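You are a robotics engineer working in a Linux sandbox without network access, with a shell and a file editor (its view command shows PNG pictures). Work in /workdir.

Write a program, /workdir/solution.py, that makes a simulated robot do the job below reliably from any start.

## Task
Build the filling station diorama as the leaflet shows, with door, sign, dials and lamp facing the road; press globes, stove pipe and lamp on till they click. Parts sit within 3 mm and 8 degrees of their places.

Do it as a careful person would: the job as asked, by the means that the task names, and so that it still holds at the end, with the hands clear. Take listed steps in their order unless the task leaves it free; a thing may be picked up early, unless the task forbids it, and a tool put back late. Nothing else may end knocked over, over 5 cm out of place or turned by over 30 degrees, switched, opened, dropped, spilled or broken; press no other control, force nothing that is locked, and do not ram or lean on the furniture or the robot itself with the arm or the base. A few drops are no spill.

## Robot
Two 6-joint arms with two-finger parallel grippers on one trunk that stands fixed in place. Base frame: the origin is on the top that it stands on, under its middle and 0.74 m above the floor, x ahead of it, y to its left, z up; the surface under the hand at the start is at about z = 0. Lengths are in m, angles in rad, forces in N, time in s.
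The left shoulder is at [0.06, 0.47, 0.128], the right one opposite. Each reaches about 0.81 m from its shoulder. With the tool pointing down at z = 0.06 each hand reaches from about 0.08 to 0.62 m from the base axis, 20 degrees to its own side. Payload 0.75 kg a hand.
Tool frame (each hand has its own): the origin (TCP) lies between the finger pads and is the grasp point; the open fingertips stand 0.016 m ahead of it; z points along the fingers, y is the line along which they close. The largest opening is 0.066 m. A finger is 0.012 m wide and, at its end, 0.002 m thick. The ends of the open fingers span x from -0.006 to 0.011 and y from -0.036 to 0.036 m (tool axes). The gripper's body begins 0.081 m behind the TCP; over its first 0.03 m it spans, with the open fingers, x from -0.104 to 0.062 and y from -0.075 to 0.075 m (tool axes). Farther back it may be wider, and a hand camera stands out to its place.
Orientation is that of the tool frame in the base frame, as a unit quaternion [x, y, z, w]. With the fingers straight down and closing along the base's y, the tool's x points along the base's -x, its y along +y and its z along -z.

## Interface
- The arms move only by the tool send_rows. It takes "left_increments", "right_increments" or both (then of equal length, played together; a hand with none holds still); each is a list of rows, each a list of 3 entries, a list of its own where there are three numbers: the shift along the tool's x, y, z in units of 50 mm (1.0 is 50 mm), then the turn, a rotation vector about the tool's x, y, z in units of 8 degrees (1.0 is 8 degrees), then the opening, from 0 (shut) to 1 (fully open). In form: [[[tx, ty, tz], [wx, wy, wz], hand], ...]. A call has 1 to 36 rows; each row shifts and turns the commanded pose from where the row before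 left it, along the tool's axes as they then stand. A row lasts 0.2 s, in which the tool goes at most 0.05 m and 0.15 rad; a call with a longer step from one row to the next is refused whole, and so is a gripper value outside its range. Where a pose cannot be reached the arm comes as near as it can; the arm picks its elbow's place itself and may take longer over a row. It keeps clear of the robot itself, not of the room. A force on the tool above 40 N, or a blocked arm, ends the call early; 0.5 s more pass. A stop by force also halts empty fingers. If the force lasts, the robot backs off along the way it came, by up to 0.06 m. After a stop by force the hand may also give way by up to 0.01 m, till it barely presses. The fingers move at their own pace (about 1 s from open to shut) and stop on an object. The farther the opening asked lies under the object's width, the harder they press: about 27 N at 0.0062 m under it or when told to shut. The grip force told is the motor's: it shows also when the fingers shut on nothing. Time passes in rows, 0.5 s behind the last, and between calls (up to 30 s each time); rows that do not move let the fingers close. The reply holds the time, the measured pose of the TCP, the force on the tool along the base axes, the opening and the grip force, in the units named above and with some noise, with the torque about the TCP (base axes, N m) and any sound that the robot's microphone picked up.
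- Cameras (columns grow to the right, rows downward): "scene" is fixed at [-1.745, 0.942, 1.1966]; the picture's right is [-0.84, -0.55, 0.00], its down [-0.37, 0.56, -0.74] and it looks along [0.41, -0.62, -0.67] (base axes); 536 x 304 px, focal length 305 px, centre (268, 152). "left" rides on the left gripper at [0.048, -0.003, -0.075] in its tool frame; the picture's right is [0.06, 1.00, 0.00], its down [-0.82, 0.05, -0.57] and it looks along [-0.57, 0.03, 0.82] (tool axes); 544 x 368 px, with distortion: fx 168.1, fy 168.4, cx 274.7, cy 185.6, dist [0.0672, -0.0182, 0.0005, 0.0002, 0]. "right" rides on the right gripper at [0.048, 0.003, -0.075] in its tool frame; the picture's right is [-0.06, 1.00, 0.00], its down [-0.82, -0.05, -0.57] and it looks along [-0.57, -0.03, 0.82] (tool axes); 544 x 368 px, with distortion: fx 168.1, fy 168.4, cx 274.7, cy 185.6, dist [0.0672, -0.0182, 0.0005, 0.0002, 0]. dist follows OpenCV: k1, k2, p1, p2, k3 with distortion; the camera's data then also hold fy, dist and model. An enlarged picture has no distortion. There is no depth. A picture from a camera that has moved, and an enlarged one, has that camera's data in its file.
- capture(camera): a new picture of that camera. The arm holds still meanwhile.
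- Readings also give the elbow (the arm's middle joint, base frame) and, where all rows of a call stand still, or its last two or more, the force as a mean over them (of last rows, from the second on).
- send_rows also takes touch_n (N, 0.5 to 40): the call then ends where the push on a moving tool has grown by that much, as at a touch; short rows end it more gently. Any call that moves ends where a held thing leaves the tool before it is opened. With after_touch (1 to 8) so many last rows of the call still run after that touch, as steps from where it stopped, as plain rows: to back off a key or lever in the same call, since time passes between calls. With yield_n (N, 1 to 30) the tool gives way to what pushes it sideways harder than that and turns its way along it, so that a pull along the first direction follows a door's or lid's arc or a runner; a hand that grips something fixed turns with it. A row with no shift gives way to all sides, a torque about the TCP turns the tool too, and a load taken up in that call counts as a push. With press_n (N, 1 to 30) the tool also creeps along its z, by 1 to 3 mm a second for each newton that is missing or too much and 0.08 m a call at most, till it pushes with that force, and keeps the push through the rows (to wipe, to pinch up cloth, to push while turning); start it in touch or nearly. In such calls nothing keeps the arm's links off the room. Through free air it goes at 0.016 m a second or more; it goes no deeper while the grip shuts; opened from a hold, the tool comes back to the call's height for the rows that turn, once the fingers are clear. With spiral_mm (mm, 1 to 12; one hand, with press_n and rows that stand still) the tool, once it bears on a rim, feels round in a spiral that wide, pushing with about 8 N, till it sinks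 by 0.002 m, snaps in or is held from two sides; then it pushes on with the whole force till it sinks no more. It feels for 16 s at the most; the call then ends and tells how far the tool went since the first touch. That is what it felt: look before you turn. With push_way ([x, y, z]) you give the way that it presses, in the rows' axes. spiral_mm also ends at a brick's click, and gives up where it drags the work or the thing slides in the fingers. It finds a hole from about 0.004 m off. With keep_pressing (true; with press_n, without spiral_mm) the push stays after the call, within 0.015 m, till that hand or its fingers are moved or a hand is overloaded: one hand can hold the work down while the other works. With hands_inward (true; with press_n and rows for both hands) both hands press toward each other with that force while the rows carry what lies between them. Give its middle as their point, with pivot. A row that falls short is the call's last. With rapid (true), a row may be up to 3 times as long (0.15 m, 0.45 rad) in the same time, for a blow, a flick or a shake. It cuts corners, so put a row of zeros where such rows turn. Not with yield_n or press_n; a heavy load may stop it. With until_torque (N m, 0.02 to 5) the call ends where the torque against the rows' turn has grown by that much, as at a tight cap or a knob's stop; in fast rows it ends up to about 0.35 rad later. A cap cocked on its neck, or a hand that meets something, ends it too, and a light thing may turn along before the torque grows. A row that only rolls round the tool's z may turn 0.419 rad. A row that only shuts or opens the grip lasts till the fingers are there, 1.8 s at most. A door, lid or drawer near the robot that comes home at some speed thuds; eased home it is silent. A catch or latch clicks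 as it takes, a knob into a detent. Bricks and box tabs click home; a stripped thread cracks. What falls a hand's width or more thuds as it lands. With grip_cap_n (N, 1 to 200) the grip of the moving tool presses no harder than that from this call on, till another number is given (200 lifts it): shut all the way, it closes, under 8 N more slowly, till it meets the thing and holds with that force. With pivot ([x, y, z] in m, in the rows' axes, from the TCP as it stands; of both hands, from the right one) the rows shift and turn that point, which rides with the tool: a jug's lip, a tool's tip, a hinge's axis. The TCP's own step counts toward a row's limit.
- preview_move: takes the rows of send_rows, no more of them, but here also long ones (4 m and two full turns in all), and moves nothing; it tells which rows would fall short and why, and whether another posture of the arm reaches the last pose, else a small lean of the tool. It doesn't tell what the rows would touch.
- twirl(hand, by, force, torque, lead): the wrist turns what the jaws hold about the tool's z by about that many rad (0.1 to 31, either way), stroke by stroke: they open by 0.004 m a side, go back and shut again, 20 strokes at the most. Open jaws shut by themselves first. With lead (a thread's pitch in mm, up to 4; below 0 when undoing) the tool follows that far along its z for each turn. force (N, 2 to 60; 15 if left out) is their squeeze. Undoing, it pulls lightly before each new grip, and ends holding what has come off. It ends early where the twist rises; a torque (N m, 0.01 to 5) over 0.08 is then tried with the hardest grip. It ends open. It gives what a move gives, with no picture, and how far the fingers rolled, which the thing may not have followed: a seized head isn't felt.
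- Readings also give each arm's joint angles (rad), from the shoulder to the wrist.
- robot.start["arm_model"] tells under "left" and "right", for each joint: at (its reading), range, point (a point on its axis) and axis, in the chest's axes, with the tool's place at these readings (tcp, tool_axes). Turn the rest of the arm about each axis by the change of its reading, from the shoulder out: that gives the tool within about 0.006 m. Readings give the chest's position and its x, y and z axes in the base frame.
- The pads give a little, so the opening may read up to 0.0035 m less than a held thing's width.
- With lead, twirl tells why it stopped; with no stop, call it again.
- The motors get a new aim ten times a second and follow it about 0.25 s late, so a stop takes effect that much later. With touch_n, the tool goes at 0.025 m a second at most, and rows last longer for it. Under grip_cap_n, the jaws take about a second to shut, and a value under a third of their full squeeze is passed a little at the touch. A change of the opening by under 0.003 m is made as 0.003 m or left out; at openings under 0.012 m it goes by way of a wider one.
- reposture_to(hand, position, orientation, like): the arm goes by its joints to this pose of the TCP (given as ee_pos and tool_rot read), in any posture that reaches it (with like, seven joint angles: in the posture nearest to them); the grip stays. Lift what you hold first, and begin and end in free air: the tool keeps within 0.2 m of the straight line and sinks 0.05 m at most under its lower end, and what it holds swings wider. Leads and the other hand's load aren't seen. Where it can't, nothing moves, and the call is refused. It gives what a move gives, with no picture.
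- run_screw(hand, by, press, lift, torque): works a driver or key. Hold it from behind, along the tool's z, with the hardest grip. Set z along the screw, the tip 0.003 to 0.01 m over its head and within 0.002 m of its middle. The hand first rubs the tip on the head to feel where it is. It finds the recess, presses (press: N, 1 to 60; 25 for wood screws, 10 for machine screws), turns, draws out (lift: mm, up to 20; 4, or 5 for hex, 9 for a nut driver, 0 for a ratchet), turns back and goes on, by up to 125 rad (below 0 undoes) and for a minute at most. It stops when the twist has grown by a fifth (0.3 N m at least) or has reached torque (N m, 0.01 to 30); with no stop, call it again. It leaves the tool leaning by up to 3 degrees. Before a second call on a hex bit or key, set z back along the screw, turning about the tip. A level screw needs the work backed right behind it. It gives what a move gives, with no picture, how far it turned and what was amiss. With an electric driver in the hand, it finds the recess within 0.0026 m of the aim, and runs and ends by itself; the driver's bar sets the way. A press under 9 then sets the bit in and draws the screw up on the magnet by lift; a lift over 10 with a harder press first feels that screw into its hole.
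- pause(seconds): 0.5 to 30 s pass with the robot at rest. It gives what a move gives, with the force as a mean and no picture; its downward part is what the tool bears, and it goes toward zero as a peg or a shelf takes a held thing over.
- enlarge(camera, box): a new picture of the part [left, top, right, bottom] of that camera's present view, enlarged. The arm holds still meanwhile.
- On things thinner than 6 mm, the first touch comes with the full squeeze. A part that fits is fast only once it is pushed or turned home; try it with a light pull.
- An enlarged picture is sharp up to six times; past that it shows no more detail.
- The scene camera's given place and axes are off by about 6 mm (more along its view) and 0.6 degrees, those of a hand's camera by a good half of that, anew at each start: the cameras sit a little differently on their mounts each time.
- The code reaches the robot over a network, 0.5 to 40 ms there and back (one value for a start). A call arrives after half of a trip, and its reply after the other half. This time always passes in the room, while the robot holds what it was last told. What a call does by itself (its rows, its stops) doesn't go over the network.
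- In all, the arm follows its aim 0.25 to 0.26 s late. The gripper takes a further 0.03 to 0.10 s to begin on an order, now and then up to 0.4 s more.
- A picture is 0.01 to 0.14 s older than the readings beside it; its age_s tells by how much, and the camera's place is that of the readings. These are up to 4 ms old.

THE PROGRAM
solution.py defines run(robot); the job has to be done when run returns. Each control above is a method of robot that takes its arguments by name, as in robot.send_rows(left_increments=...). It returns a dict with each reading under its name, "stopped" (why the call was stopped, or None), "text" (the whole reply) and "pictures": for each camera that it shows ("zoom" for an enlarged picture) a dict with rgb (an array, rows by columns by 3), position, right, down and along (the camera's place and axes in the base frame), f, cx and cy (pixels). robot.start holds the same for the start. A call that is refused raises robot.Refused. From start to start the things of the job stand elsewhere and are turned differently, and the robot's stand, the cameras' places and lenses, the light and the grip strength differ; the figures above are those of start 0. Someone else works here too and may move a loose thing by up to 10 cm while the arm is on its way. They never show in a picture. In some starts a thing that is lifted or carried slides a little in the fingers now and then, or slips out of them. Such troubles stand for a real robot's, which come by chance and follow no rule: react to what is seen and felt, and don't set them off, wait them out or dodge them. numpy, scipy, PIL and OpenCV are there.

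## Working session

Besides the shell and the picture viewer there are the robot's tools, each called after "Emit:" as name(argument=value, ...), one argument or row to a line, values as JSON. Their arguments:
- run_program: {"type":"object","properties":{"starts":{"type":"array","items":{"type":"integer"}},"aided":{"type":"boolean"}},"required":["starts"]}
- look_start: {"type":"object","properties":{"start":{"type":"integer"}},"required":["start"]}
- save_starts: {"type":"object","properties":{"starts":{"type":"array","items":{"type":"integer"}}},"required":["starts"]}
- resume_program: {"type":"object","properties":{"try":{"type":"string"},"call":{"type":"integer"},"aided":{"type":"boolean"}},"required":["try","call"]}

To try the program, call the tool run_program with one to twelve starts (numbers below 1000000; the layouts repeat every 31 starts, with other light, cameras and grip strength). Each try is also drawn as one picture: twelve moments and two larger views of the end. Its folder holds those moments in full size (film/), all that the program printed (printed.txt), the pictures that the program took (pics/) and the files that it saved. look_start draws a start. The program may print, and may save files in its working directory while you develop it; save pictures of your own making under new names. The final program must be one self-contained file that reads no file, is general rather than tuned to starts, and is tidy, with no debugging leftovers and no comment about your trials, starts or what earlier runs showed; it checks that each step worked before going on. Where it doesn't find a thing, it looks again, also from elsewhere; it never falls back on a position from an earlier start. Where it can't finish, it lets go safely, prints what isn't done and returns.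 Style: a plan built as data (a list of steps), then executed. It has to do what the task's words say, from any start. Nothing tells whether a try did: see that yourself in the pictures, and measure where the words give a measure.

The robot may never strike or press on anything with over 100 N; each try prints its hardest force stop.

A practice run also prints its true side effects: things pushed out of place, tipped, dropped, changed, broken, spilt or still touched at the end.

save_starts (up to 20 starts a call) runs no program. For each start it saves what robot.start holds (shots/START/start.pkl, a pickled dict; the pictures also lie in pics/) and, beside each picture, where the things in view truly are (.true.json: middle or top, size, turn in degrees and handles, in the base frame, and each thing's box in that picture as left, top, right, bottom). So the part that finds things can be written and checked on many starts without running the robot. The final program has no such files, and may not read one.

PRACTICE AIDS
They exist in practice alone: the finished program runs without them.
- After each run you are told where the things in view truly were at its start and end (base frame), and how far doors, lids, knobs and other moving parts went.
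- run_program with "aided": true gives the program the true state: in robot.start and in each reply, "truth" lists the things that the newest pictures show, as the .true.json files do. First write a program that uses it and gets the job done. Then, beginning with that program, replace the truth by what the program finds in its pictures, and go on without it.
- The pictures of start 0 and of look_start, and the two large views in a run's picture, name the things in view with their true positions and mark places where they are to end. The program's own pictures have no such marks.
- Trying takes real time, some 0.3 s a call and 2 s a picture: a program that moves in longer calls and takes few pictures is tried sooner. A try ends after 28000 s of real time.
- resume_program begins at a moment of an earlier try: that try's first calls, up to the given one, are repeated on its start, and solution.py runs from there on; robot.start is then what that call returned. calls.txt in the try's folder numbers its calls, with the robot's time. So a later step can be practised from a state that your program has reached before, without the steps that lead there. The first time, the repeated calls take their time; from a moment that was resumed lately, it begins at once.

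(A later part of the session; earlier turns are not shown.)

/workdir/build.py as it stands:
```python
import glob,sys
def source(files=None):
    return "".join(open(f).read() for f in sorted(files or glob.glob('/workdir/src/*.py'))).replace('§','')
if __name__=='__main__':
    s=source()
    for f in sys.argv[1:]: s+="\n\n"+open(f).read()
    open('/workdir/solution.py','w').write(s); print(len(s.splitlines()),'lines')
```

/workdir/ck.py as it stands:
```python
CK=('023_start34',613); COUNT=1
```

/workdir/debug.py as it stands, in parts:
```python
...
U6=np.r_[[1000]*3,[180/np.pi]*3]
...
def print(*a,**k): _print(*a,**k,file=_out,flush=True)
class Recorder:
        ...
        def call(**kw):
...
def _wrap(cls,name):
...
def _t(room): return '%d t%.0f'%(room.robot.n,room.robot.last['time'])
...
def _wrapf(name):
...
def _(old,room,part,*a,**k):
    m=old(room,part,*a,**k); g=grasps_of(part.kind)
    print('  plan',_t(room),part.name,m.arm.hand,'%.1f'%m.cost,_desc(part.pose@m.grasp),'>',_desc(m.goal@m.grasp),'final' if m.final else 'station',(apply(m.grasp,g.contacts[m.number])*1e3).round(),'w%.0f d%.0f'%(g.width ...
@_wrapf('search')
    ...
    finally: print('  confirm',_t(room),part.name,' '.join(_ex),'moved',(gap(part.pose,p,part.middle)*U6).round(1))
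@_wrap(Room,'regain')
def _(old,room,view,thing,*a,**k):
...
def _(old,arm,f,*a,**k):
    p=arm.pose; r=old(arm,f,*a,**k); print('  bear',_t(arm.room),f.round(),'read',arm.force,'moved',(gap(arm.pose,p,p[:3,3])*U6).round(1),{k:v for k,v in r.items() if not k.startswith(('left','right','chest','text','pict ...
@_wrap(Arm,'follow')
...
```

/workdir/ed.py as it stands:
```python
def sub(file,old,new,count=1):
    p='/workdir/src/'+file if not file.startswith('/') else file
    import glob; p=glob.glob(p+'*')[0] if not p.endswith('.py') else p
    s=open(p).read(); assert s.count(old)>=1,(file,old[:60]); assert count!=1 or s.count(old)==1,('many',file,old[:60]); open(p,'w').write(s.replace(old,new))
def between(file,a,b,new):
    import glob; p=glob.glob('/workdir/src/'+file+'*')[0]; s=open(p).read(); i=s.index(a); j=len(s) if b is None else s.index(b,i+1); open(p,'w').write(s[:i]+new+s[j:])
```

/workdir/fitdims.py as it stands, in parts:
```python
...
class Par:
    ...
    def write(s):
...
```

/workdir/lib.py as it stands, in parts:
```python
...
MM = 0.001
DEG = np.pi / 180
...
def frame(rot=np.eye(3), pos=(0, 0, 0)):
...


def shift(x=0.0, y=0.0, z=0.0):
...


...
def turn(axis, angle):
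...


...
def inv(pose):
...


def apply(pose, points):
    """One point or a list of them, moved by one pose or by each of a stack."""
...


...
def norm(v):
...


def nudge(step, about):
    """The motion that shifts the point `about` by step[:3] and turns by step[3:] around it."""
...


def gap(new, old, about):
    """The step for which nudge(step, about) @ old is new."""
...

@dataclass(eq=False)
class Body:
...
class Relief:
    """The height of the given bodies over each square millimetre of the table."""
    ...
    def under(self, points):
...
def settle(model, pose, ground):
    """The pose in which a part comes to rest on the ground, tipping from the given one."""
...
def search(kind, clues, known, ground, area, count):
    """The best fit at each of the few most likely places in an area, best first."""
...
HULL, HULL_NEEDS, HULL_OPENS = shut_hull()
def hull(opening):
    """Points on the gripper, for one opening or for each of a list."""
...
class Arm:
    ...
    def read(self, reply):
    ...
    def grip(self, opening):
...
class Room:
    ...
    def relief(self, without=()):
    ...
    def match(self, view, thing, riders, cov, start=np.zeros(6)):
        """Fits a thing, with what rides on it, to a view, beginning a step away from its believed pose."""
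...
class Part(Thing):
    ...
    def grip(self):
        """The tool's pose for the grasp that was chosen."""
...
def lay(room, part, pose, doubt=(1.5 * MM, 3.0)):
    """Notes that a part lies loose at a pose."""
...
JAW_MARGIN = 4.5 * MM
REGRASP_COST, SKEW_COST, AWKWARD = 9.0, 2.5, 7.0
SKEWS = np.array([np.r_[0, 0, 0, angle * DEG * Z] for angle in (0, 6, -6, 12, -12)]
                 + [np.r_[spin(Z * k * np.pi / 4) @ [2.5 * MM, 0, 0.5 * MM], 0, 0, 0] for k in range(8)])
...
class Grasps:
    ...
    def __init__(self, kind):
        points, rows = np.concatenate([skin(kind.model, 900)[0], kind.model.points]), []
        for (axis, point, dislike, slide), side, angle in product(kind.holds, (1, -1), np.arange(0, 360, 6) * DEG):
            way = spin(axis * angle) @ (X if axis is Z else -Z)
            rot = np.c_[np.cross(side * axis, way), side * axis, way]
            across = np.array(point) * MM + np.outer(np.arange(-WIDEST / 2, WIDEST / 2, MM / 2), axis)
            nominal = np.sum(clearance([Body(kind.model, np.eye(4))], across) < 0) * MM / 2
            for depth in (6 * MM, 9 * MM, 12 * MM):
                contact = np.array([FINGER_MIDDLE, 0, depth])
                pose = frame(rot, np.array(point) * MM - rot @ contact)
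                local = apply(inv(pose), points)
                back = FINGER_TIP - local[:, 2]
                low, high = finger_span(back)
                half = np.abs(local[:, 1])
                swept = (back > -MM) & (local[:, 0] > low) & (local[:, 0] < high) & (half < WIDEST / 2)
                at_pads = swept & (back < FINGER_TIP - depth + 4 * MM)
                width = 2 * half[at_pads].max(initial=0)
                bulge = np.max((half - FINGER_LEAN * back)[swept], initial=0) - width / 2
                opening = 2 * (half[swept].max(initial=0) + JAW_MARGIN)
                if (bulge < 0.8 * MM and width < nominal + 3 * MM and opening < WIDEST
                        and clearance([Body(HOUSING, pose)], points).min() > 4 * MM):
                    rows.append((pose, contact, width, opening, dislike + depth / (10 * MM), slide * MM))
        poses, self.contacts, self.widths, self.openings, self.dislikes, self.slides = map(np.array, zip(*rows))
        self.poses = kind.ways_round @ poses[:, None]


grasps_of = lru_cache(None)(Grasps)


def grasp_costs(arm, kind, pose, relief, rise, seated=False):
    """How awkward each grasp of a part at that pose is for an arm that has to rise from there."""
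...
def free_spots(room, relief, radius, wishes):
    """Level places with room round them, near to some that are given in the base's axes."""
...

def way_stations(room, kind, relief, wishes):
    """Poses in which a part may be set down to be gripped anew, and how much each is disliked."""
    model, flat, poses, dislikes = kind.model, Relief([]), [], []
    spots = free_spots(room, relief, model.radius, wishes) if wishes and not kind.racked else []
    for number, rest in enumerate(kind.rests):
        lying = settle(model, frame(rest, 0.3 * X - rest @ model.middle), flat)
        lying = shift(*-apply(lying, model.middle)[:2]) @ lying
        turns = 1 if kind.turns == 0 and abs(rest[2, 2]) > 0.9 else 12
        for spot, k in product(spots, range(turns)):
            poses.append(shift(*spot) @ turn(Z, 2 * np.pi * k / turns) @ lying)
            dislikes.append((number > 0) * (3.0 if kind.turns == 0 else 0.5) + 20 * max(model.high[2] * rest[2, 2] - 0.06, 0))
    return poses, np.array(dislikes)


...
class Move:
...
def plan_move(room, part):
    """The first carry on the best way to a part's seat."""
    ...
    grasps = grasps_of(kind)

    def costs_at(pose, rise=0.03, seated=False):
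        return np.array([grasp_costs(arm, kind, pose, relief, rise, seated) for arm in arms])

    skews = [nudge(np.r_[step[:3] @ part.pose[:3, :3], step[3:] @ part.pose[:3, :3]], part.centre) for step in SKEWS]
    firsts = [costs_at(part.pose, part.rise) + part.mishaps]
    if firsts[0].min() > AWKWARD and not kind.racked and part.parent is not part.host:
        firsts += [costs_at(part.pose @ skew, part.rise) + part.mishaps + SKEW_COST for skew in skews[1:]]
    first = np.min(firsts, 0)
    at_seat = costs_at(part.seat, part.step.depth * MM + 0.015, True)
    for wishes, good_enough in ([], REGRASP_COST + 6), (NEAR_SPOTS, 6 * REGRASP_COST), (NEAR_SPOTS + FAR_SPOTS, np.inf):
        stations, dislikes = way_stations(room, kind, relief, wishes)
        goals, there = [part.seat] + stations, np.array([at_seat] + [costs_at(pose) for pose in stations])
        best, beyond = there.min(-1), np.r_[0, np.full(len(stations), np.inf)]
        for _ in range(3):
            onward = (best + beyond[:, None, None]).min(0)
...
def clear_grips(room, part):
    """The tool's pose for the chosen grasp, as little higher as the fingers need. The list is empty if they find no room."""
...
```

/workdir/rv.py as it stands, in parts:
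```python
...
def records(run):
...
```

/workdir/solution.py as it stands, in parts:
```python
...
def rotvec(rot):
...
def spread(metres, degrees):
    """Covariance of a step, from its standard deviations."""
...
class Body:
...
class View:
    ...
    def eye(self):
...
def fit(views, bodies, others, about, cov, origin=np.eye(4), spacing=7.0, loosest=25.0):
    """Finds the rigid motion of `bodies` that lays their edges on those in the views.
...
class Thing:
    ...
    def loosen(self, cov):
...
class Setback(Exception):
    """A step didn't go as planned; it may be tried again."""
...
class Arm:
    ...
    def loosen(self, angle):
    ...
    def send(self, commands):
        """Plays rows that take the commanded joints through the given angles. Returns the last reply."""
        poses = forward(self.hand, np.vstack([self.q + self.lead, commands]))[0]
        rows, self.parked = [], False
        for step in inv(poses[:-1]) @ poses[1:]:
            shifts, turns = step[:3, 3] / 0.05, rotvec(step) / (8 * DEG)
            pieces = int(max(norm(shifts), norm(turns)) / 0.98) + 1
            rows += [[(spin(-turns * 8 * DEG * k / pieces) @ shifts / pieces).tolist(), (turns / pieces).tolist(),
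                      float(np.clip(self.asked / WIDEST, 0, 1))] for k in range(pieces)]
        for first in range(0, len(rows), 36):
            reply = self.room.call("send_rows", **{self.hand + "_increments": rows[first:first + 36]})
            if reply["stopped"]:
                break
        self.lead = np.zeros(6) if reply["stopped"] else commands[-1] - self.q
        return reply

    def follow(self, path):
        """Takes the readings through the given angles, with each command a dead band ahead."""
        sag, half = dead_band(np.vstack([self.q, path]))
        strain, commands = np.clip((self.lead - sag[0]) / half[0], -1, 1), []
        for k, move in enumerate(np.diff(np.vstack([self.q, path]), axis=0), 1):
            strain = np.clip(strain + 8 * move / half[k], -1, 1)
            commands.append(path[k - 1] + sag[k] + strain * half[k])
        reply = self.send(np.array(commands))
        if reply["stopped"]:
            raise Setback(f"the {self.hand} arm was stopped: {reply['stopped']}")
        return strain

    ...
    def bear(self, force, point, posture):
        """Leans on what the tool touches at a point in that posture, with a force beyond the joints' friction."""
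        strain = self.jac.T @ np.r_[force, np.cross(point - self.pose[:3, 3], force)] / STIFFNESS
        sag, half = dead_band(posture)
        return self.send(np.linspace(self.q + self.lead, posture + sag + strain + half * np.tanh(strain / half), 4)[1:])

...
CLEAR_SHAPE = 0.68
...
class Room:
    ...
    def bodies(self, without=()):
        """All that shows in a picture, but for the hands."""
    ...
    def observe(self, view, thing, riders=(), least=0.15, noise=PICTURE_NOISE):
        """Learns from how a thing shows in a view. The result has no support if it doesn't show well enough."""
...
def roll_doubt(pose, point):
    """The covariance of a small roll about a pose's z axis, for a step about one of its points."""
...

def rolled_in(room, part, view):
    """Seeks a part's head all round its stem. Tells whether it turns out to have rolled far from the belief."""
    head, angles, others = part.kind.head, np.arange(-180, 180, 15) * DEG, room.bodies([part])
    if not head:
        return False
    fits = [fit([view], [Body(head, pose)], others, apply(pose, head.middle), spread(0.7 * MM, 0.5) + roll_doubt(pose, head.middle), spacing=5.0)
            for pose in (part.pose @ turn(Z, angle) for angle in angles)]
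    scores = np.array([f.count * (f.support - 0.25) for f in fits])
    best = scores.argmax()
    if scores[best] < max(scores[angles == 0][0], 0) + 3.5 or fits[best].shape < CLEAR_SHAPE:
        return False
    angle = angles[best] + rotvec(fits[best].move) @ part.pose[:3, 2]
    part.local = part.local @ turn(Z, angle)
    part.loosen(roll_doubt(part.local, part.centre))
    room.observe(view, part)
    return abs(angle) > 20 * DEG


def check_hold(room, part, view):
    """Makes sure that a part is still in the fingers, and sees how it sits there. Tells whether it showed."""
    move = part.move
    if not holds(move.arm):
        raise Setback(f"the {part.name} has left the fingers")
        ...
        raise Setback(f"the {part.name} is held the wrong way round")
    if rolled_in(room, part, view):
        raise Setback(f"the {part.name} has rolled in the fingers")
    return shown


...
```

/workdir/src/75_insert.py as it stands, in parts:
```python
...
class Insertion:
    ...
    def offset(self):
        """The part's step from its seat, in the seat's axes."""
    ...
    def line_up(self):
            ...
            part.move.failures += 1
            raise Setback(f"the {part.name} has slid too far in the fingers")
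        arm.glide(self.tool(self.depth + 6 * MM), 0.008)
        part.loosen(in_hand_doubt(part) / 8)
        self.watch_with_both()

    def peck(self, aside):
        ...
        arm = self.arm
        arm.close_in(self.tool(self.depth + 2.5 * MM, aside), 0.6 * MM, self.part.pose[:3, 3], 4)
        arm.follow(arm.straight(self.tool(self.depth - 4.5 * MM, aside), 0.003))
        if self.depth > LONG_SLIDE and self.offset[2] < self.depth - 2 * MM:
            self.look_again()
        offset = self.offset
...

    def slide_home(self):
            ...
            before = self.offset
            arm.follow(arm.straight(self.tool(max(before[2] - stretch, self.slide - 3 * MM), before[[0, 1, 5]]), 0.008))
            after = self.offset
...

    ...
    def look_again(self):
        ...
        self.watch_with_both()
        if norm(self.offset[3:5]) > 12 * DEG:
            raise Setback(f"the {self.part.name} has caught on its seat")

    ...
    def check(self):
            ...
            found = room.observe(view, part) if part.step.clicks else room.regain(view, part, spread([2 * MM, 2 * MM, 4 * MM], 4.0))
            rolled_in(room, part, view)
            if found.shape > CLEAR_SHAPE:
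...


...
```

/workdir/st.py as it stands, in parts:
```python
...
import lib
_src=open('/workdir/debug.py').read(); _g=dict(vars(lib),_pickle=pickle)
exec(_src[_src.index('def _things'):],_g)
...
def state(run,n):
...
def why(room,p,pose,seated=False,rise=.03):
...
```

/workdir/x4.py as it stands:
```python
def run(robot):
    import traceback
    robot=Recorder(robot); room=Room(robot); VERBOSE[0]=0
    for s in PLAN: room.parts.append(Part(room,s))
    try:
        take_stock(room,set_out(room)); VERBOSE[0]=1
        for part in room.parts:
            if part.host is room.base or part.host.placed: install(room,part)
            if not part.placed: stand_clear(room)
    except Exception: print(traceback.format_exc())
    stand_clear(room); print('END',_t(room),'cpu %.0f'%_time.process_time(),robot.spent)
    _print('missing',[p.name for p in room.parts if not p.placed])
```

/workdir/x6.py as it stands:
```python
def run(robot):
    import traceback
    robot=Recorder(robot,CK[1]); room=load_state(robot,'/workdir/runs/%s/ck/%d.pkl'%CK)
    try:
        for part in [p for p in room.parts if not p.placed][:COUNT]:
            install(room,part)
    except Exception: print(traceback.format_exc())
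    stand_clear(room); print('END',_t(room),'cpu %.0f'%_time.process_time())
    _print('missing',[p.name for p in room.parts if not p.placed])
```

```bash
cd /workdir && cat > t63.py <<'E'
from st import *
room=state('023_34',613); p=next(p for p in room.parts if p.name=='lamp'); g=grasps_of(p.kind)
for r in records('024_start34'):
    if r[1]=='view' and r[2]==639: pose0=r[8]['lamp']
lay(room,p,pose0); rel=room.relief([p]); arm=room.arms['right']
print(len(g.poses))
for step in SKEWS[[0,11]]:
    pose=nudge(step,p.middle)@pose0; print(step.round(4)); why(room,p,pose)
    T=(pose@g.poses)[:,0]; ok=(np.arccos(np.clip(-T[:,2,2],-1,1))<40*DEG)&(abs(T[:,2,1])<.4); num=np.flatnonzero(ok); T=T[ok]
    for name,W in (('open',g.openings),):
        H=apply(T,hull(W[num])); R=rel.room(H)-HULL_NEEDS; bad=(R<0).sum(1); 
        for i in np.argsort(bad)[:8]:
            j=R[i].argmin(); print(name,bad[i],(apply(g.poses[num[i],0],g.contacts[num[i]])*1e3).round(),g.contacts[num[i],2],'tilt %.0f cant %.2f'%(np.degrees(np.arccos(-T[i,2,2])),T[i,2,1]),(H[i,j]*1e3).round(1),(hull(W[num[i]])[j]*1e3).round(1),'under %.1f'%(rel.under(H[i,j])*1e3))
A=np.array([np.degrees(np.arctan2(P[0][1,1],P[0][0,1]))%180 for P in g.poses]).round(); Zs=np.array([apply(P[0],c)[2]*1e3 for P,c in zip(g.poses,g.contacts)]).round()
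import collections; print(sorted(collections.Counter(zip(Zs.tolist(),A.tolist())).items()))
E
timeout 500 python t63.py
```

```text
6578
[0. 0. 0. 0. 0. 0.]
  left attitude 575 reach 0 max -0.23 room 0 both 0 final 0
  right attitude 575 reach 287 max 0.66 room 0 both 0 final 0
open 3 [ 0.  0. 52.] 0.012 tilt 15 cant -0.01 [ 311.4 -398.2    8.6] [  0.9 -12.3  10. ] under 8.7
open 3 [ 0.  0. 52.] 0.012 tilt 9 cant -0.01 [ 311.2 -398.2    8.3] [  0.9 -12.3  10. ] under 8.7
open 3 [ 0.  0. 52.] 0.012 tilt 9 cant 0.01 [ 321.9 -398.2    6.6] [-3.9 12.3 10. ] under 8.7
open 3 [ 0.  0. 52.] 0.012 tilt 15 cant 0.01 [ 321.9 -398.2    5.8] [-3.9 12.3 10. ] under 8.7
open 4 [ 0.  0. 52.] 0.012 tilt 21 cant -0.01 [ 317.4 -417.8   -0.1] [ 9.4  7.5 16. ] under 0.0
open 4 [ 0.  0. 52.] 0.012 tilt 3 cant -0.01 [ 306.1 -398.1    8.3] [ -3.9 -12.3  10. ] under 8.7
open 4 [ 0.  0. 52.] 0.012 tilt 9 cant -0.01 [ 307.4 -399.5    3.8] [ -2.8 -10.9  13. ] under 8.7
open 4 [ 0.  0. 52.] 0.012 tilt 15 cant -0.01 [ 307.6 -399.5    3.2] [ -2.8 -10.9  13. ] under 8.7
[-0.     -0.0025  0.0005  0.      0.      0.    ]
  left attitude 575 reach 0 max -0.23 room 14 both 0 final 0
  right attitude 575 reach 289 max 0.65 room 14 both 8 final 8
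open 0 [ 0.  0. 52.] 0.012 tilt 9 cant -0.01 [ 305.8 -400.6    7.1] [ -3.9 -12.3  10. ] under 0.0
open 0 [ 0.  0. 52.] 0.012 tilt 9 cant -0.01 [ 306.4 -400.6    9.6] [ -3.9 -12.3  10. ] under 0.0
open 0 [ 0.  0. 52.] 0.012 tilt 21 cant -0.01 [ 317.4 -420.3    0.4] [ 9.4  7.5 16. ] under 0.0
open 0 [ 0.  0. 52.] 0.012 tilt 15 cant -0.01 [ 318.  -420.3    0.8] [ 9.4  7.5 16. ] under 0.0
open 0 [ 0.  0. 52.] 0.012 tilt 3 cant -0.01 [ 306.1 -400.6    8.8] [ -3.9 -12.3  10. ] under 0.0
open 0 [ 0.  0. 52.] 0.012 tilt 3 cant -0.01 [ 305.9 -400.6    8. ] [ -3.9 -12.3  10. ] under 0.0
open 0 [ 0.  0. 52.] 0.012 tilt 15 cant -0.01 [ 309.4 -420.3    0.8] [-1.6  7.5 16. ] under 0.0
open 0 [ 0.  0. 52.] 0.012 tilt 3 cant 0.01 [ 321.8 -400.7    8. ] [-3.9 12.3 10. ] under 0.0
[((30.0, 0.0), 173), ((30.0, 15.0), 344), ((30.0, 30.0), 297), ((30.0, 45.0), 296), ((30.0, 60.0), 299), ((30.0, 75.0), 297), ((30.0, 90.0), 296), ((30.0, 105.0), 297), ((30.0, 120.0), 299), ((30.0, 135.0), 296), ((30.0, 150.0), 298), ((30.0, 165.0), 344), ((30.0, 180.0), 173), ((52.0, 0.0), 109), ((52.0, 15.0), 182), ((52.0, 30.0), 184), ((52.0, 45.0), 171), ((52.0, 60.0), 180), ((52.0, 75.0), 177), ((52.0, 90.0), 172), ((52.0, 105.0), 175), ((52.0, 120.0), 175), ((52.0, 135.0), 171), ((52.0, 150.0), 178), ((52.0, 165.0), 184), ((52.0, 180.0), 107), ((72.0, 75.0), 236), ((72.0, 90.0), 231), ((72.0, 105.0), 237)]
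```

```bash
cd /workdir && python - <<'E'
from ed import *
between('65','def way_stations(','@dataclass','''def way_stations(room, part, relief, wishes, as_it_lies):
    """Poses in which a part may be set down to be gripped anew, and how much each is disliked."""
    kind, model, poses, dislikes = part.kind, part.model, [], []
    spots = free_spots(room, relief, model.radius, wishes) if wishes and not kind.racked else []
    rests = [settle(model, frame(rest, 0.3 * X - rest @ model.middle), Relief([])) for rest in kind.rests]
    for number, rest in enumerate(rests + [part.pose] * as_it_lies):
        lying = shift(*-apply(rest, model.middle)[:2], -(apply(rest, model.points)[:, 2] - model.pad).min()) @ rest
        turns = 1 if kind.turns == 0 and abs(rest[2, 2]) > 0.9 else 12
        for spot, k in product(spots, range(turns)):
            poses.append(shift(*spot) @ turn(Z, 2 * np.pi * k / turns) @ lying)
            dislikes.append((number > 0) * (3.0 if kind.turns == 0 else 0.5) + (number == len(rests)) * 5.0
                            + 20 * max(model.high[2] * rest[2, 2] - 0.06, 0))
    return poses, np.array(dislikes)


''')
sub('65','way_stations(room, kind, relief, wishes)','way_stations(room, part, relief, wishes, good_enough == np.inf)')
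E
cat > t63.py <<'E'
from st import *
room=state('023_34',613); p=next(p for p in room.parts if p.name=='lamp'); g=grasps_of(p.kind)
for r in records('024_start34'):
    if r[1]=='view' and r[2]==639: pose=r[8]['lamp']
lay(room,p,pose)
t=time.time(); m=p.move=plan_move(room,p); print(apply(m.grasp,g.contacts[m.number]).round(3),p.grip[2,:3].round(2),m.cost,m.final,gap(p.pose@m.skew,p.pose,p.middle).round(4),time.time()-t,(clear_grips(room,p)[0]-p.grip)[2,3],m.goal)
import resource; print(resource.getrusage(0).ru_maxrss/1e3,'MB')
E
timeout 570 python t63.py
```

```text
[0.   0.   0.03] [-0.05  0.01 -1.  ] 36.516212374122304 False [0.     0.     0.     0.     0.     0.2094] 75.26639580726624 0.0 [[ 0.6371  0.5827  0.5046  0.2995]
 [-0.3311 -0.3843  0.8618 -0.5097]
 [ 0.6961 -0.7161 -0.0519  0.0084]
 [ 0.      0.      0.      1.    ]]
342.488 MB
```

```bash
cd /workdir && python - <<'E'
from ed import *
sub('65','''costs_at(part.pose @ skew, part.rise) + part.mishaps + SKEW_COST for skew''','''costs_at(part.pose @ skew, part.rise) + part.mishaps + grasps.askew(skew) for skew''')
sub('65','''        self.poses = kind.ways_round @ poses[:, None]
''','''        self.poses = kind.ways_round @ poses[:, None]

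    def askew(self, skew):
        """What it costs to go in askew; the fingers must still pass the part."""
        pads = apply(inv(self.poses) @ skew @ self.poses, np.array([[-4, 0, 9], [12, 0, 9]]) * MM)
        return np.where(np.abs(pads[..., 1]).max(-1) < JAW_MARGIN - 1.5 * MM, 2.5, np.inf)
''')
sub('65','REGRASP_COST, SKEW_COST, AWKWARD = 9.0, 2.5, 7.0','REGRASP_COST, AWKWARD = 9.0, 7.0')
E
timeout 570 python t63.py;  python build.py debug.py ck.py x6.py
```

```text
[0.    0.    0.052] [ 0.05  0.01 -1.  ] 38.83230753337884 False [ 0.     -0.0025  0.0005  0.      0.      0.    ] 74.17626404762268 0.0 [[ 0.6371  0.5827  0.5046  0.2995]
 [-0.3311 -0.3843  0.8618 -0.5097]
 [ 0.6961 -0.7161 -0.0519  0.0084]
 [ 0.      0.      0.      1.    ]]
342.412 MB
2736 lines
```

Emit:
resume_program(
  try="023_start34",
  call=613,
)

```text
start 34: the program ran to its end; ended at 1070 s after 81 calls; force stops 0; side effects: none; picture: runs/025_start34/film.png
truly, at the start (base frame, m): shop counter middle [0.225, 0.351, 0.024], turned -94.0 degrees; brick back wall middle [0.427, 0.311, 0.047], turned -90.0 degrees; brick side wall middle [0.355, 0.336, 0.047], turned -90.0 degrees; brick side wall middle [0.283, 0.336, 0.047], turned -90.0 degrees; shop front middle [0.295, 0.216, 0.047], turned 0.0 degrees; flat roof middle [0.407, -0.259, 0.02], turned -88.0 degrees; garage sign middle [0.427, 0.201, 0.024], turned -90.0 degrees; pump island middle [0.31, -0.254, 0.019], turned 86.0 degrees; yellow petrol pump middle [0.202, -0.063, 0.04], turned 83.0 degrees; oil drum middle [0.199, -0.39, 0.025], turned -80.0 degrees; picket fence middle [0.197, 0.196, 0.029], turned -90.0 degrees; stove pipe middle [0.453, -0.42, 0.008], turned -65.0 degrees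; pump globe middle [0.27, 0.167, 0.018], turned 106.0 degrees; pump globe middle [0.195, 0.084, 0.018], turned -96.0 degrees; street lamp middle [0.326, -0.403, 0.013], turned -85.0 degrees; diorama base middle [0.325, -0.009, 0.059], turned -90.0 degrees
truly, at the end (base frame, m): shop counter middle [0.369, 0.056, 0.04], turned -90.0 degrees; brick back wall middle [0.398, 0.056, 0.063], turned 90.0 degrees; brick side wall middle [0.366, 0.006, 0.063], turned -180.0 degrees; shop front middle [0.336, 0.056, 0.063], turned -90.0 degrees; flat roof middle [0.366, 0.057, 0.112], turned -90.0 degrees; garage sign middle [0.334, 0.057, 0.125], turned -90.0 degrees; pump island middle [0.279, -0.064, 0.035], turned -90.0 degrees; red petrol pump middle [0.279, -0.042, 0.067], turned -90.0 degrees; yellow petrol pump middle [0.279, -0.088, 0.067], turned -90.0 degrees; oil drum middle [0.371, -0.041, 0.041], turned 156.0 degrees; picket fence middle [0.402, -0.088, 0.045], turned -90.0 degrees; stove pipe middle [0.386, 0.017, 0.129], turned -11.0 degrees; pump globe middle [0.195, 0.084, 0.019], turned -96.0 degrees; street lamp middle [0.337, -0.127, 0.078], turned -91.0 degrees
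missing ["red pump's globe", "yellow pump's globe"]
```

```bash
cd /workdir; python lg.py 025_34 613 720 'plan|STOP|Setb|grip|confirm|seek|watch|peck|slide|check|faces|regain' | cut -c1-170; sed -n '/^def pick/,/^def roll_doubt/p' src/70_handle.py
```

```text
plan 613 t898 lamp right 17.7 tilt 27 az 156 cam up > tilt 66 az 73 cam lo final [0 0 52] w6 d12
confirm 616 t935 lamp 0.63/0.63/0.77 0.60/0.57/0.76 moved [0.1 -2 -0.6 5 2.9 -1.8]
confirm 618 t937 lamp 0.75/0.65/0.89 0.60/0.67/0.83 0.58/0.54/0.74 0.60/0.65/0.83 moved [-0.1 -0.8 0.1 3.7 -0.6 -0.6]
grip 626 t944 0.0 -> 5.3 F 28.5 moved [-0.8 -2.6 0.4 0.1 0.2 -0.2]
regain 628 t946 lamp sup 0.63 sh 0.84 n 66 moved [0.2 0.1 0.5 0.1 0.4 -0.1]
regain 632 t956 lamp sup 0.57 sh 0.88 n 66 moved [0.2 -0.1 -0.4 0.8 -0.3 1.3]
watch 632 t956 True offset [-0.2 -0.9 34.3 0.6 0.6 1.5] sd [0.41 1.09 0.4 1.19 0.41 6.95]
regain 635 t968 lamp sup 0.57 sh 0.90 n 100 moved [3.7 -4.2 1.1 -1.7 0.9 37.3]
watch 635 t968 True offset [1 -5.3 32.9 -0.9 -1.1 38.9] sd [0.71 0.36 0.37 0.22 0.43 1.27]
regain 637 t971 lamp sup 0.57 sh 0.88 n 98 moved [1.2 -1.7 -0.1 -0.1 -0.1 0.3]
watch 637 t971 True offset [1.6 1.5 23.2 -0.2 -0.2 16.5] sd [0.83 0.34 0.41 0.22 0.48 0.88]
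regain 638 t971 lamp sup 0.57 sh 0.93 n 72 moved [1.3 -0.3 -0.5 0 0 0.2]
watch 638 t971 True offset [1.8 2.3 22.8 -0.2 -0.2 16.6] sd [0.35 0.29 0.23 0.21 0.27 0.93]
peck 643 t977 False offset [10.7 -1 13.9 -1.9 -0.9 15.7] sd
peck 648 t982 False offset [15.3 -1.3 11.2 -3.1 -1.2 15.2] sd
peck 653 t987 False offset [19.4 1.4 16.6 -3.3 -0.6 13.8] sd
peck 655 t990 X offset [20.2 2.7 18.7 -4 -0.6 13.5] sd
Setback: the right hand is held up.
regain 661 t1011 lamp sup 0.57 sh 0.90 n 73 moved [0.1 0 0.1 0.2 -0.4 -0.3]
watch 661 t1011 True offset [2.7 -0.9 33.2 0.4 0 -0.3] sd [0.9 0.65 0.39 0.62 0.95 1.88]
regain 663 t1018 lamp sup 0.74 sh 0.93 n 91 moved [0.4 0.4 0 -0.1 0.2 0.5]
watch 663 t1018 True offset [3.1 -1 31.4 0.2 -0.3 0.5] sd [0.33 0.33 0.33 0.21 0.21 0.86]
regain 665 t1020 lamp sup 0.70 sh 0.93 n 94 moved [0.1 0 -0.2 -0.1 -0.1 -0.3]
watch 665 t1020 True offset [1.7 -0.4 15.3 -0.2 -0.2 -0.3] sd [0.41 0.45 0.46 0.27 0.26 0.81]
regain 666 t1020 lamp sup 0.59 sh 0.91 n 71 moved [0 0.2 0.1 0.1 0.1 0 ]
watch 666 t1020 True offset [1.8 -0.4 15.2 -0.3 -0.1 -0.4] sd [0.29 0.27 0.24 0.19 0.22 0.87]
peck 668 t1024 True offset [0 0 3.4 -0.1 -0.1 -0.2] sd
slide_home 670 t1025 True offset [-4.1 4.9 1.4 0.9 0.1 -0.3] sd
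regain 672 t1027 lamp sup 0.71 sh 0.90 n 92 moved [0.1 0.1 0.6 -4.1 5.5 -2.4]
watch 672 t1027 True offset [0.1 0 1.5 -4.3 -4.5 -3 ] sd [0.54 0.54 0.67 0.29 0.32 0.82]
regain 673 t1027 lamp sup 0.57 sh 0.89 n 62 moved [-0.1 0.3 0.3 0.1 0 -0.2]
watch 673 t1027 True offset [0 -0.2 1.9 -4.3 -4.4 -3.2] sd [0.36 0.3 0.3 0.21 0.27 0.91]
faces_right 673 t1027 False offset [0 -0.2 1.9 -4.3 -4.4 -3.2] sd
peck 677 t1032 True offset [-0.7 0.1 6.3 0.4 0.5 0.1] sd
slide_home 679 t1033 True offset [-2.9 3.2 1.5 1 0.6 0.2] sd
regain 681 t1034 lamp sup 0.70 sh 0.92 n 97 moved [0.1 0.1 0.2 -3 3.7 -2.3]
watch 681 t1034 True offset [-0.2 0 2.5 -2.6 -2.1 -2 ] sd [0.59 0.61 0.77 0.31 0.32 0.8 ]
regain 682 t1034 lamp sup 0.55 sh 0.90 n 65 moved [-0.1 0.2 0.2 0 0 -0.2]
watch 682 t1034 True offset [-0.3 -0.1 2.8 -2.6 -2.1 -2.2] sd [0.34 0.3 0.26 0.21 0.24 0.88]
faces_right 682 t1034 True offset [-0.3 -0.1 2.8 -2.6 -2.1 -2.2] sd
grip 688 t1042 15.0 -> 15.0 F 0.0 moved [-1.5 0.1 0 -0.1 -0.3 0.1]
check 690 t1044 None offset [-0.1 0 -0.2 0 -0.2 -0.9] sd
grip 694 t1070 66.0 -> 65.5 F 0.2 moved [-1.8 0.5 -1.2 0.4 -0.1 -0.5]
def pick(room, part):
    approach(room, part)
    arm, rise = part.move.arm, part.rise
    grasp(room, part)
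    arm.glide(shift(z=rise) @ arm.pose, 0.008)
    check_hold(room, part, room.snap(arm, corners(part.model, part.pose, 0.012)))


def roll_doubt(pose, point):
```

```bash
cd /workdir && cat > t64.py <<'E'
from rv import *
import collections
for d in sorted(glob.glob('runs/02[135]_*')):
    out=[]
    for r in records(d[5:]):
        if r[1]=='call' and r[2]=='send_rows':
            t=r[4]['text']
            if 'short' in t or 'body' in t:
                m=re.search(r'[^\n]*(short|body)[^\n]*',t); out.append((r[0],m[0][:230]))
    if out: print(d,len(out),[o[0] for o in out]); print('    ',out[0][1]); print('    ',out[-1][1]) if len(out)>1 else 0
E
timeout 550 python t64.py; python - <<'E'
import re,glob,numpy as np
rows=[]
for f in glob.glob('/workdir/runs/02[013]_*/dbg.txt'):
    L=open(f).read().splitlines(); step=''; sb=False
    for l in L:
        if l.startswith('STEP'): step=' '.join(l.split()[5:])
        if 'stand_by' in l: sb=True
        m=re.match(r'\s+watch (\d+) t\d+ \w+ offset \[([^\]]*)\]',l)
        if m and sb:
            sb=False; o=np.array(m[2].split(),float); rows.append((np.linalg.norm(o[3:]),f[14:-8],m[1],step))
rows.sort(reverse=True); print(len(rows)); print([(round(float(r[0]),1),)+r[1:] for r in rows[:14]])
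E
```

```text
runs/021_start28 3 [499, 500, 501]
     right hand out of reach, approached as far as the arm can: row 2 (row 2: the arm would meet the robot's body; short by 0.004 m and 0.0 rad)
     right hand out of reach, approached as far as the arm can: row 1 (row 1: the arm would meet the robot's body; short by 0.011 m and 0.0 rad)
runs/021_start33 72 [78, 80, 81, 82, 83, 84, 85, 86, 87, 88, 97, 99, 100, 101, 102, 103, 104, 105, 106, 107, 116, 118, 119, 120, 121, 122, 123, 124, 125, 126, 135, 137, 138, 139, 140, 141, 142, 143, 144, 145, 154, 156, 157, 158, 159, 160, 161, 162, 163, 164, 168, 171, 173, 175, 176, 177, 178, 179, 180, 181, 182, 183, 191, 193, 194, 195, 196, 197, 198, 199, 200, 201]
     left hand out of reach, approached as far as the arm can: row 2 (row 2: the arm would meet the robot's body; short by 0.008 m and 0.017 rad)
     left hand out of reach, approached as far as the arm can: row 1 (row 1: the arm would meet the robot's body; short by 0.008 m and 0.0 rad)
runs/021_start52 10 [278, 280, 281, 282, 283, 284, 285, 286, 287, 288]
     right hand out of reach, approached as far as the arm can: row 2 (row 2: the arm would meet the robot's body; short by 0.014 m and 0.017 rad)
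     right hand out of reach, approached as far as the arm can: row 1 (row 1: the arm would meet the robot's body; short by 0.007 m and 0.0 rad)
runs/025_start34 15 [636, 639, 640, 641, 642, 643, 645, 646, 647, 648, 650, 651, 652, 653, 655]
     right hand out of reach, approached as far as the arm can: row 7 (row 7: joint 4 at its end (1 is at the shoulder); short by 0.005 m and 0.087 rad)
     right hand out of reach, approached as far as the arm can: row 1 (row 1: joint 4 at its end (1 is at the shoulder); short by 0.006 m and 0.035 rad)
557
[(82.9, '020_start48', '652', "yellow pump's globe"), (44.5, '021_start52', '743', "yellow pump's globe"), (12.1, '020_start36', '393', 'back wall'), (11.6, '023_start13', '652', 'lamp'), (5.1, '023_start34', '91', 'counter'), (4.3, '021_start36', '310', 'stove pipe'), (4.2, '020_start49', '606', "red pump's globe"), (4.2, '023_start13', '689', "red pump's globe"), (4.1, '020_start33', '645', "yellow pump's globe"), (4.0, '021_start36', '607', "red pump's globe"), (3.9, '020_start45', '609', "yellow pump's globe"), (3.9, '021_start33', '706', "red pump's globe"), (3.8, '021_start61', '595', "yellow pump's globe"), (3.5, '020_start39', '826', "red pump's globe")]
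```

```bash
cd /workdir && python - <<'E'
from ed import *
between('50','''        for first in range(0, len(rows), 36):''','''    def follow(''','''        for first in range(0, len(rows), 36):
            reply = self.room.call("send_rows", **{self.hand + "_increments": rows[first:first + 36]})
            hitch = reply["stopped"] or ("out of reach" in reply["text"] and "it fell short")
            if hitch:
                break
        self.lead = np.zeros(6) if hitch else commands[-1] - self.q
        return hitch

''')
sub('50','through the given angles. Returns the last reply."""','through the given angles. Returns what stopped them, if anything."""')
sub('50','''        reply = self.send(np.array(commands))
        if reply["stopped"]:
            raise Setback(f"the {self.hand} arm was stopped: {reply['stopped']}")
''','''        hitch = self.send(np.array(commands))
        if hitch:
            raise Setback(f"the {self.hand} arm did not get there: {hitch}")
''')
sub('50','''        return self.send(np.linspace(''','''        self.send(np.linspace(''')
sub('70','''    if rolled_in(room, part, view):
        raise Setback(f"the {part.name} has rolled in the fingers")
''','''    find_roll(room, part, view)
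''')
between('70','def rolled_in(','def check_hold(','''def find_roll(room, part, view):
    """Seeks a part's head all round its stem, in case it has rolled far from where it is believed to be."""
    head, angles, others = part.kind.head, np.arange(0, 360, 15) * DEG, room.bodies([part])
    if not head:
        return
    fits = [fit([view], [Body(head, pose)], others, apply(pose, head.middle), spread(0.7 * MM, 0.5) + roll_doubt(pose, head.middle), spacing=5.0)
            for pose in (part.pose @ turn(Z, angle) for angle in angles)]
    scores = np.array([f.count * (f.support - 0.25) for f in fits])
    best = scores.argmax()
    if scores[best] > max(scores[0], 0) + 3.5 and fits[best].shape > CLEAR_SHAPE:
        part.local = part.local @ turn(Z, angles[best] + rotvec(fits[best].move) @ part.pose[:3, 2])
        part.loosen(roll_doubt(part.local, part.centre))
        room.observe(view, part)


''')
sub('75','rolled_in(room, part, view)','find_roll(room, part, view)')
sub('75','''            raise Setback(f"the {part.name} has slid too far in the fingers")
''','''            raise Setback(f"the {part.name} has slid too far in the fingers")
        if norm(self.offset[3:]) > 14 * DEG:
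            raise Setback(f"the {part.name} has turned in the fingers")
''')
sub('75','''        if norm(self.offset[3:5]) > 12 * DEG:
''','''        if norm(self.offset[3:]) > 14 * DEG:
''')
sub('75','''self.part.pose[:3, 3], 4)
''','''self.part.pose[:3, 3], 4)
        if norm((self.offset - np.r_[aside[:2], 0, 0, 0, 0])[:2]) > 4 * MM:
            return False
''')
sub('75','''max(before[2] - stretch, self.slide - 3 * MM)''','''max(before[2] - stretch, self.slide - (3 - 1.5 * self.part.step.clicks) * MM)''')
E
python - <<'E'
s=open('/workdir/debug.py').read()
s=s.replace(",'moved',(gap(arm.pose,p,p[:3,3])*U6).round(1),{k:v for k,v in r.items() if not k.startswith(('left','right','chest','text','pict','time','stopp'))}); return r",",'moved',(gap(arm.pose,p,p[:3,3])*U6).round(1)); return r")
s=s.replace("@_wrap(Room,'regain')","""@_wrapf('find_roll')
def _(old,room,part,view):
    p=part.pose; old(room,part,view); a=np.degrees(rotvec(inv(p)@part.pose)[2])
    if a: print('  ROLL',_t(room),'%.0f'%a)
@_wrapf('clear_grips')
def _(old,room,part):
    r=old(room,part)
    if not r or (r[0]-part.grip)[2,3]>0: print('  clear_grips',_t(room),'%.1f'%((r[0]-part.grip)[2,3]*1e3) if r else 'NONE')
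    return r
@_wrap(Room,'regain')""")
s=s.replace("'w%.0f d%.0f'%(g.widths[m.number]*1e3,g.contacts[m.number][2]*1e3))","'w%.0f d%.0f'%(g.widths[m.number]*1e3,g.contacts[m.number][2]*1e3),'SKEW' if norm(m.skew-np.eye(4))>1e-9 else '')")
open('/workdir/debug.py','w').write(s)
E
sed -i 's/if norm((self.offset - np.r_\[aside\[:2\], 0, 0, 0, 0\])\[:2\]) > 4 \* MM:/if norm(self.offset[:2] - aside[:2]) > 4 * MM:/' src/75_insert.py; grep -n "aside\[:2\]" src/75_insert.py; python build.py debug.py x4.py; python -m pyflakes solution.py 2>/dev/null | head; python - <<'E'
import re,glob,numpy as np
# lateral miss of the last close_in move before each peck's descent
v=[]
for f in glob.glob('/workdir/runs/023_*/dbg.txt'):
    L=[l for l in open(f).read().splitlines() if not l.strip().startswith('obs')]
    for i,l in enumerate(L):
        if l.strip().startswith('peck') and L[i-1].strip().startswith('mv') and L[i-2].strip().startswith('mv'):
            v.append(np.linalg.norm(np.array(re.search(r'off \[([^\]]*)\]',L[i-2])[1].split(),float)[:2]))
print(len(v),np.percentile(v,[50,90,99,100]))
E
```

```text
69:        if norm(self.offset[:2] - aside[:2]) > 4 * MM:
2746 lines
201 [0.60827625 1.33416641 2.02484567 2.61725047]
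```

```bash
cd /workdir && ls && python build.py debug.py x4.py && wc -l solution.py src/*.py && free -m && df -h /workdir | tail -1 && ls runs | tail -20
```

```text
an1.py
build.py
ck.py
crop.py
debug.py
dev.py
e1.py
e2.py
e3.py
e4.py
ed.py
exlib.py
fake.py
fitdims.py
jl.py
kin_test.py
lg.py
lib.py
mont.py
pal.py
pics
plot.py
rp.py
runs
rv.py
rv2.py
shots
show.py
sm.sh
solution.py
src
src_ctx3
src_ctx4
src_ctx5
src_ctx6
src_ctx7
src_ctx8
src_ctx9
st.py
start0
t1.py
t10.py
t11.py
t12.py
t13.py
t14.py
t15.py
t16.py
t2.py
t20.out
t20.py
t21.py
t22.py
t23.py
t24.py
t25.py
t26.py
t27.py
t28.py
t29.py
t3.py
t30.py
t30b.py
t31.py
t32.py
t33.py
t34.py
t35.py
t36.py
t37.py
t38.py
t39.py
t4.py
t40.py
t41.py
t42.py
t43.py
t44.py
t45.py
t46.py
t47.py
t48.py
t49.py
t5.py
t50.py
t51.py
t52.py
t53.py
t54.py
t55.py
t56.py
t57.py
t58.py
t59.py
t6.py
t60.py
t61.py
t62.py
t63.py
t64.py
t7.py
t8.py
t9.py
tab.py
v
x1.py
x2.py
x3.py
x4.py
x5.py
x6.py
2746 lines
  2746 solution.py
    23 src/00_head.py
    58 src/05_paints.py
   213 src/10_geom.py
   185 src/20_models.py
    81 src/25_kit.py
   225 src/30_vision.py
   364 src/35_detect.py
   129 src/40_kin.py
    76 src/45_belief.py
   185 src/50_arm.py
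   257 src/55_room.py
    47 src/58_parts.py
   149 src/60_survey.py
   156 src/65_grasp.py
   201 src/70_handle.py
   154 src/75_insert.py
    63 src/80_job.py
    39 src/90_plan.py
  5351 total
               total        used        free      shared  buff/cache   available
Mem:            3984         372         976          13        2881        3611
Swap:              0           0           0
/dev/vda        252G   17G   65G  21% /
021_start56
021_start61
022_start33
023_start11
023_start13
023_start16
023_start18
023_start33
023_start34
023_start37
023_start39
023_start44
023_start48
023_start52
023_start56
024_start34
025_start34
999_start0
999_start1
999_start3
```

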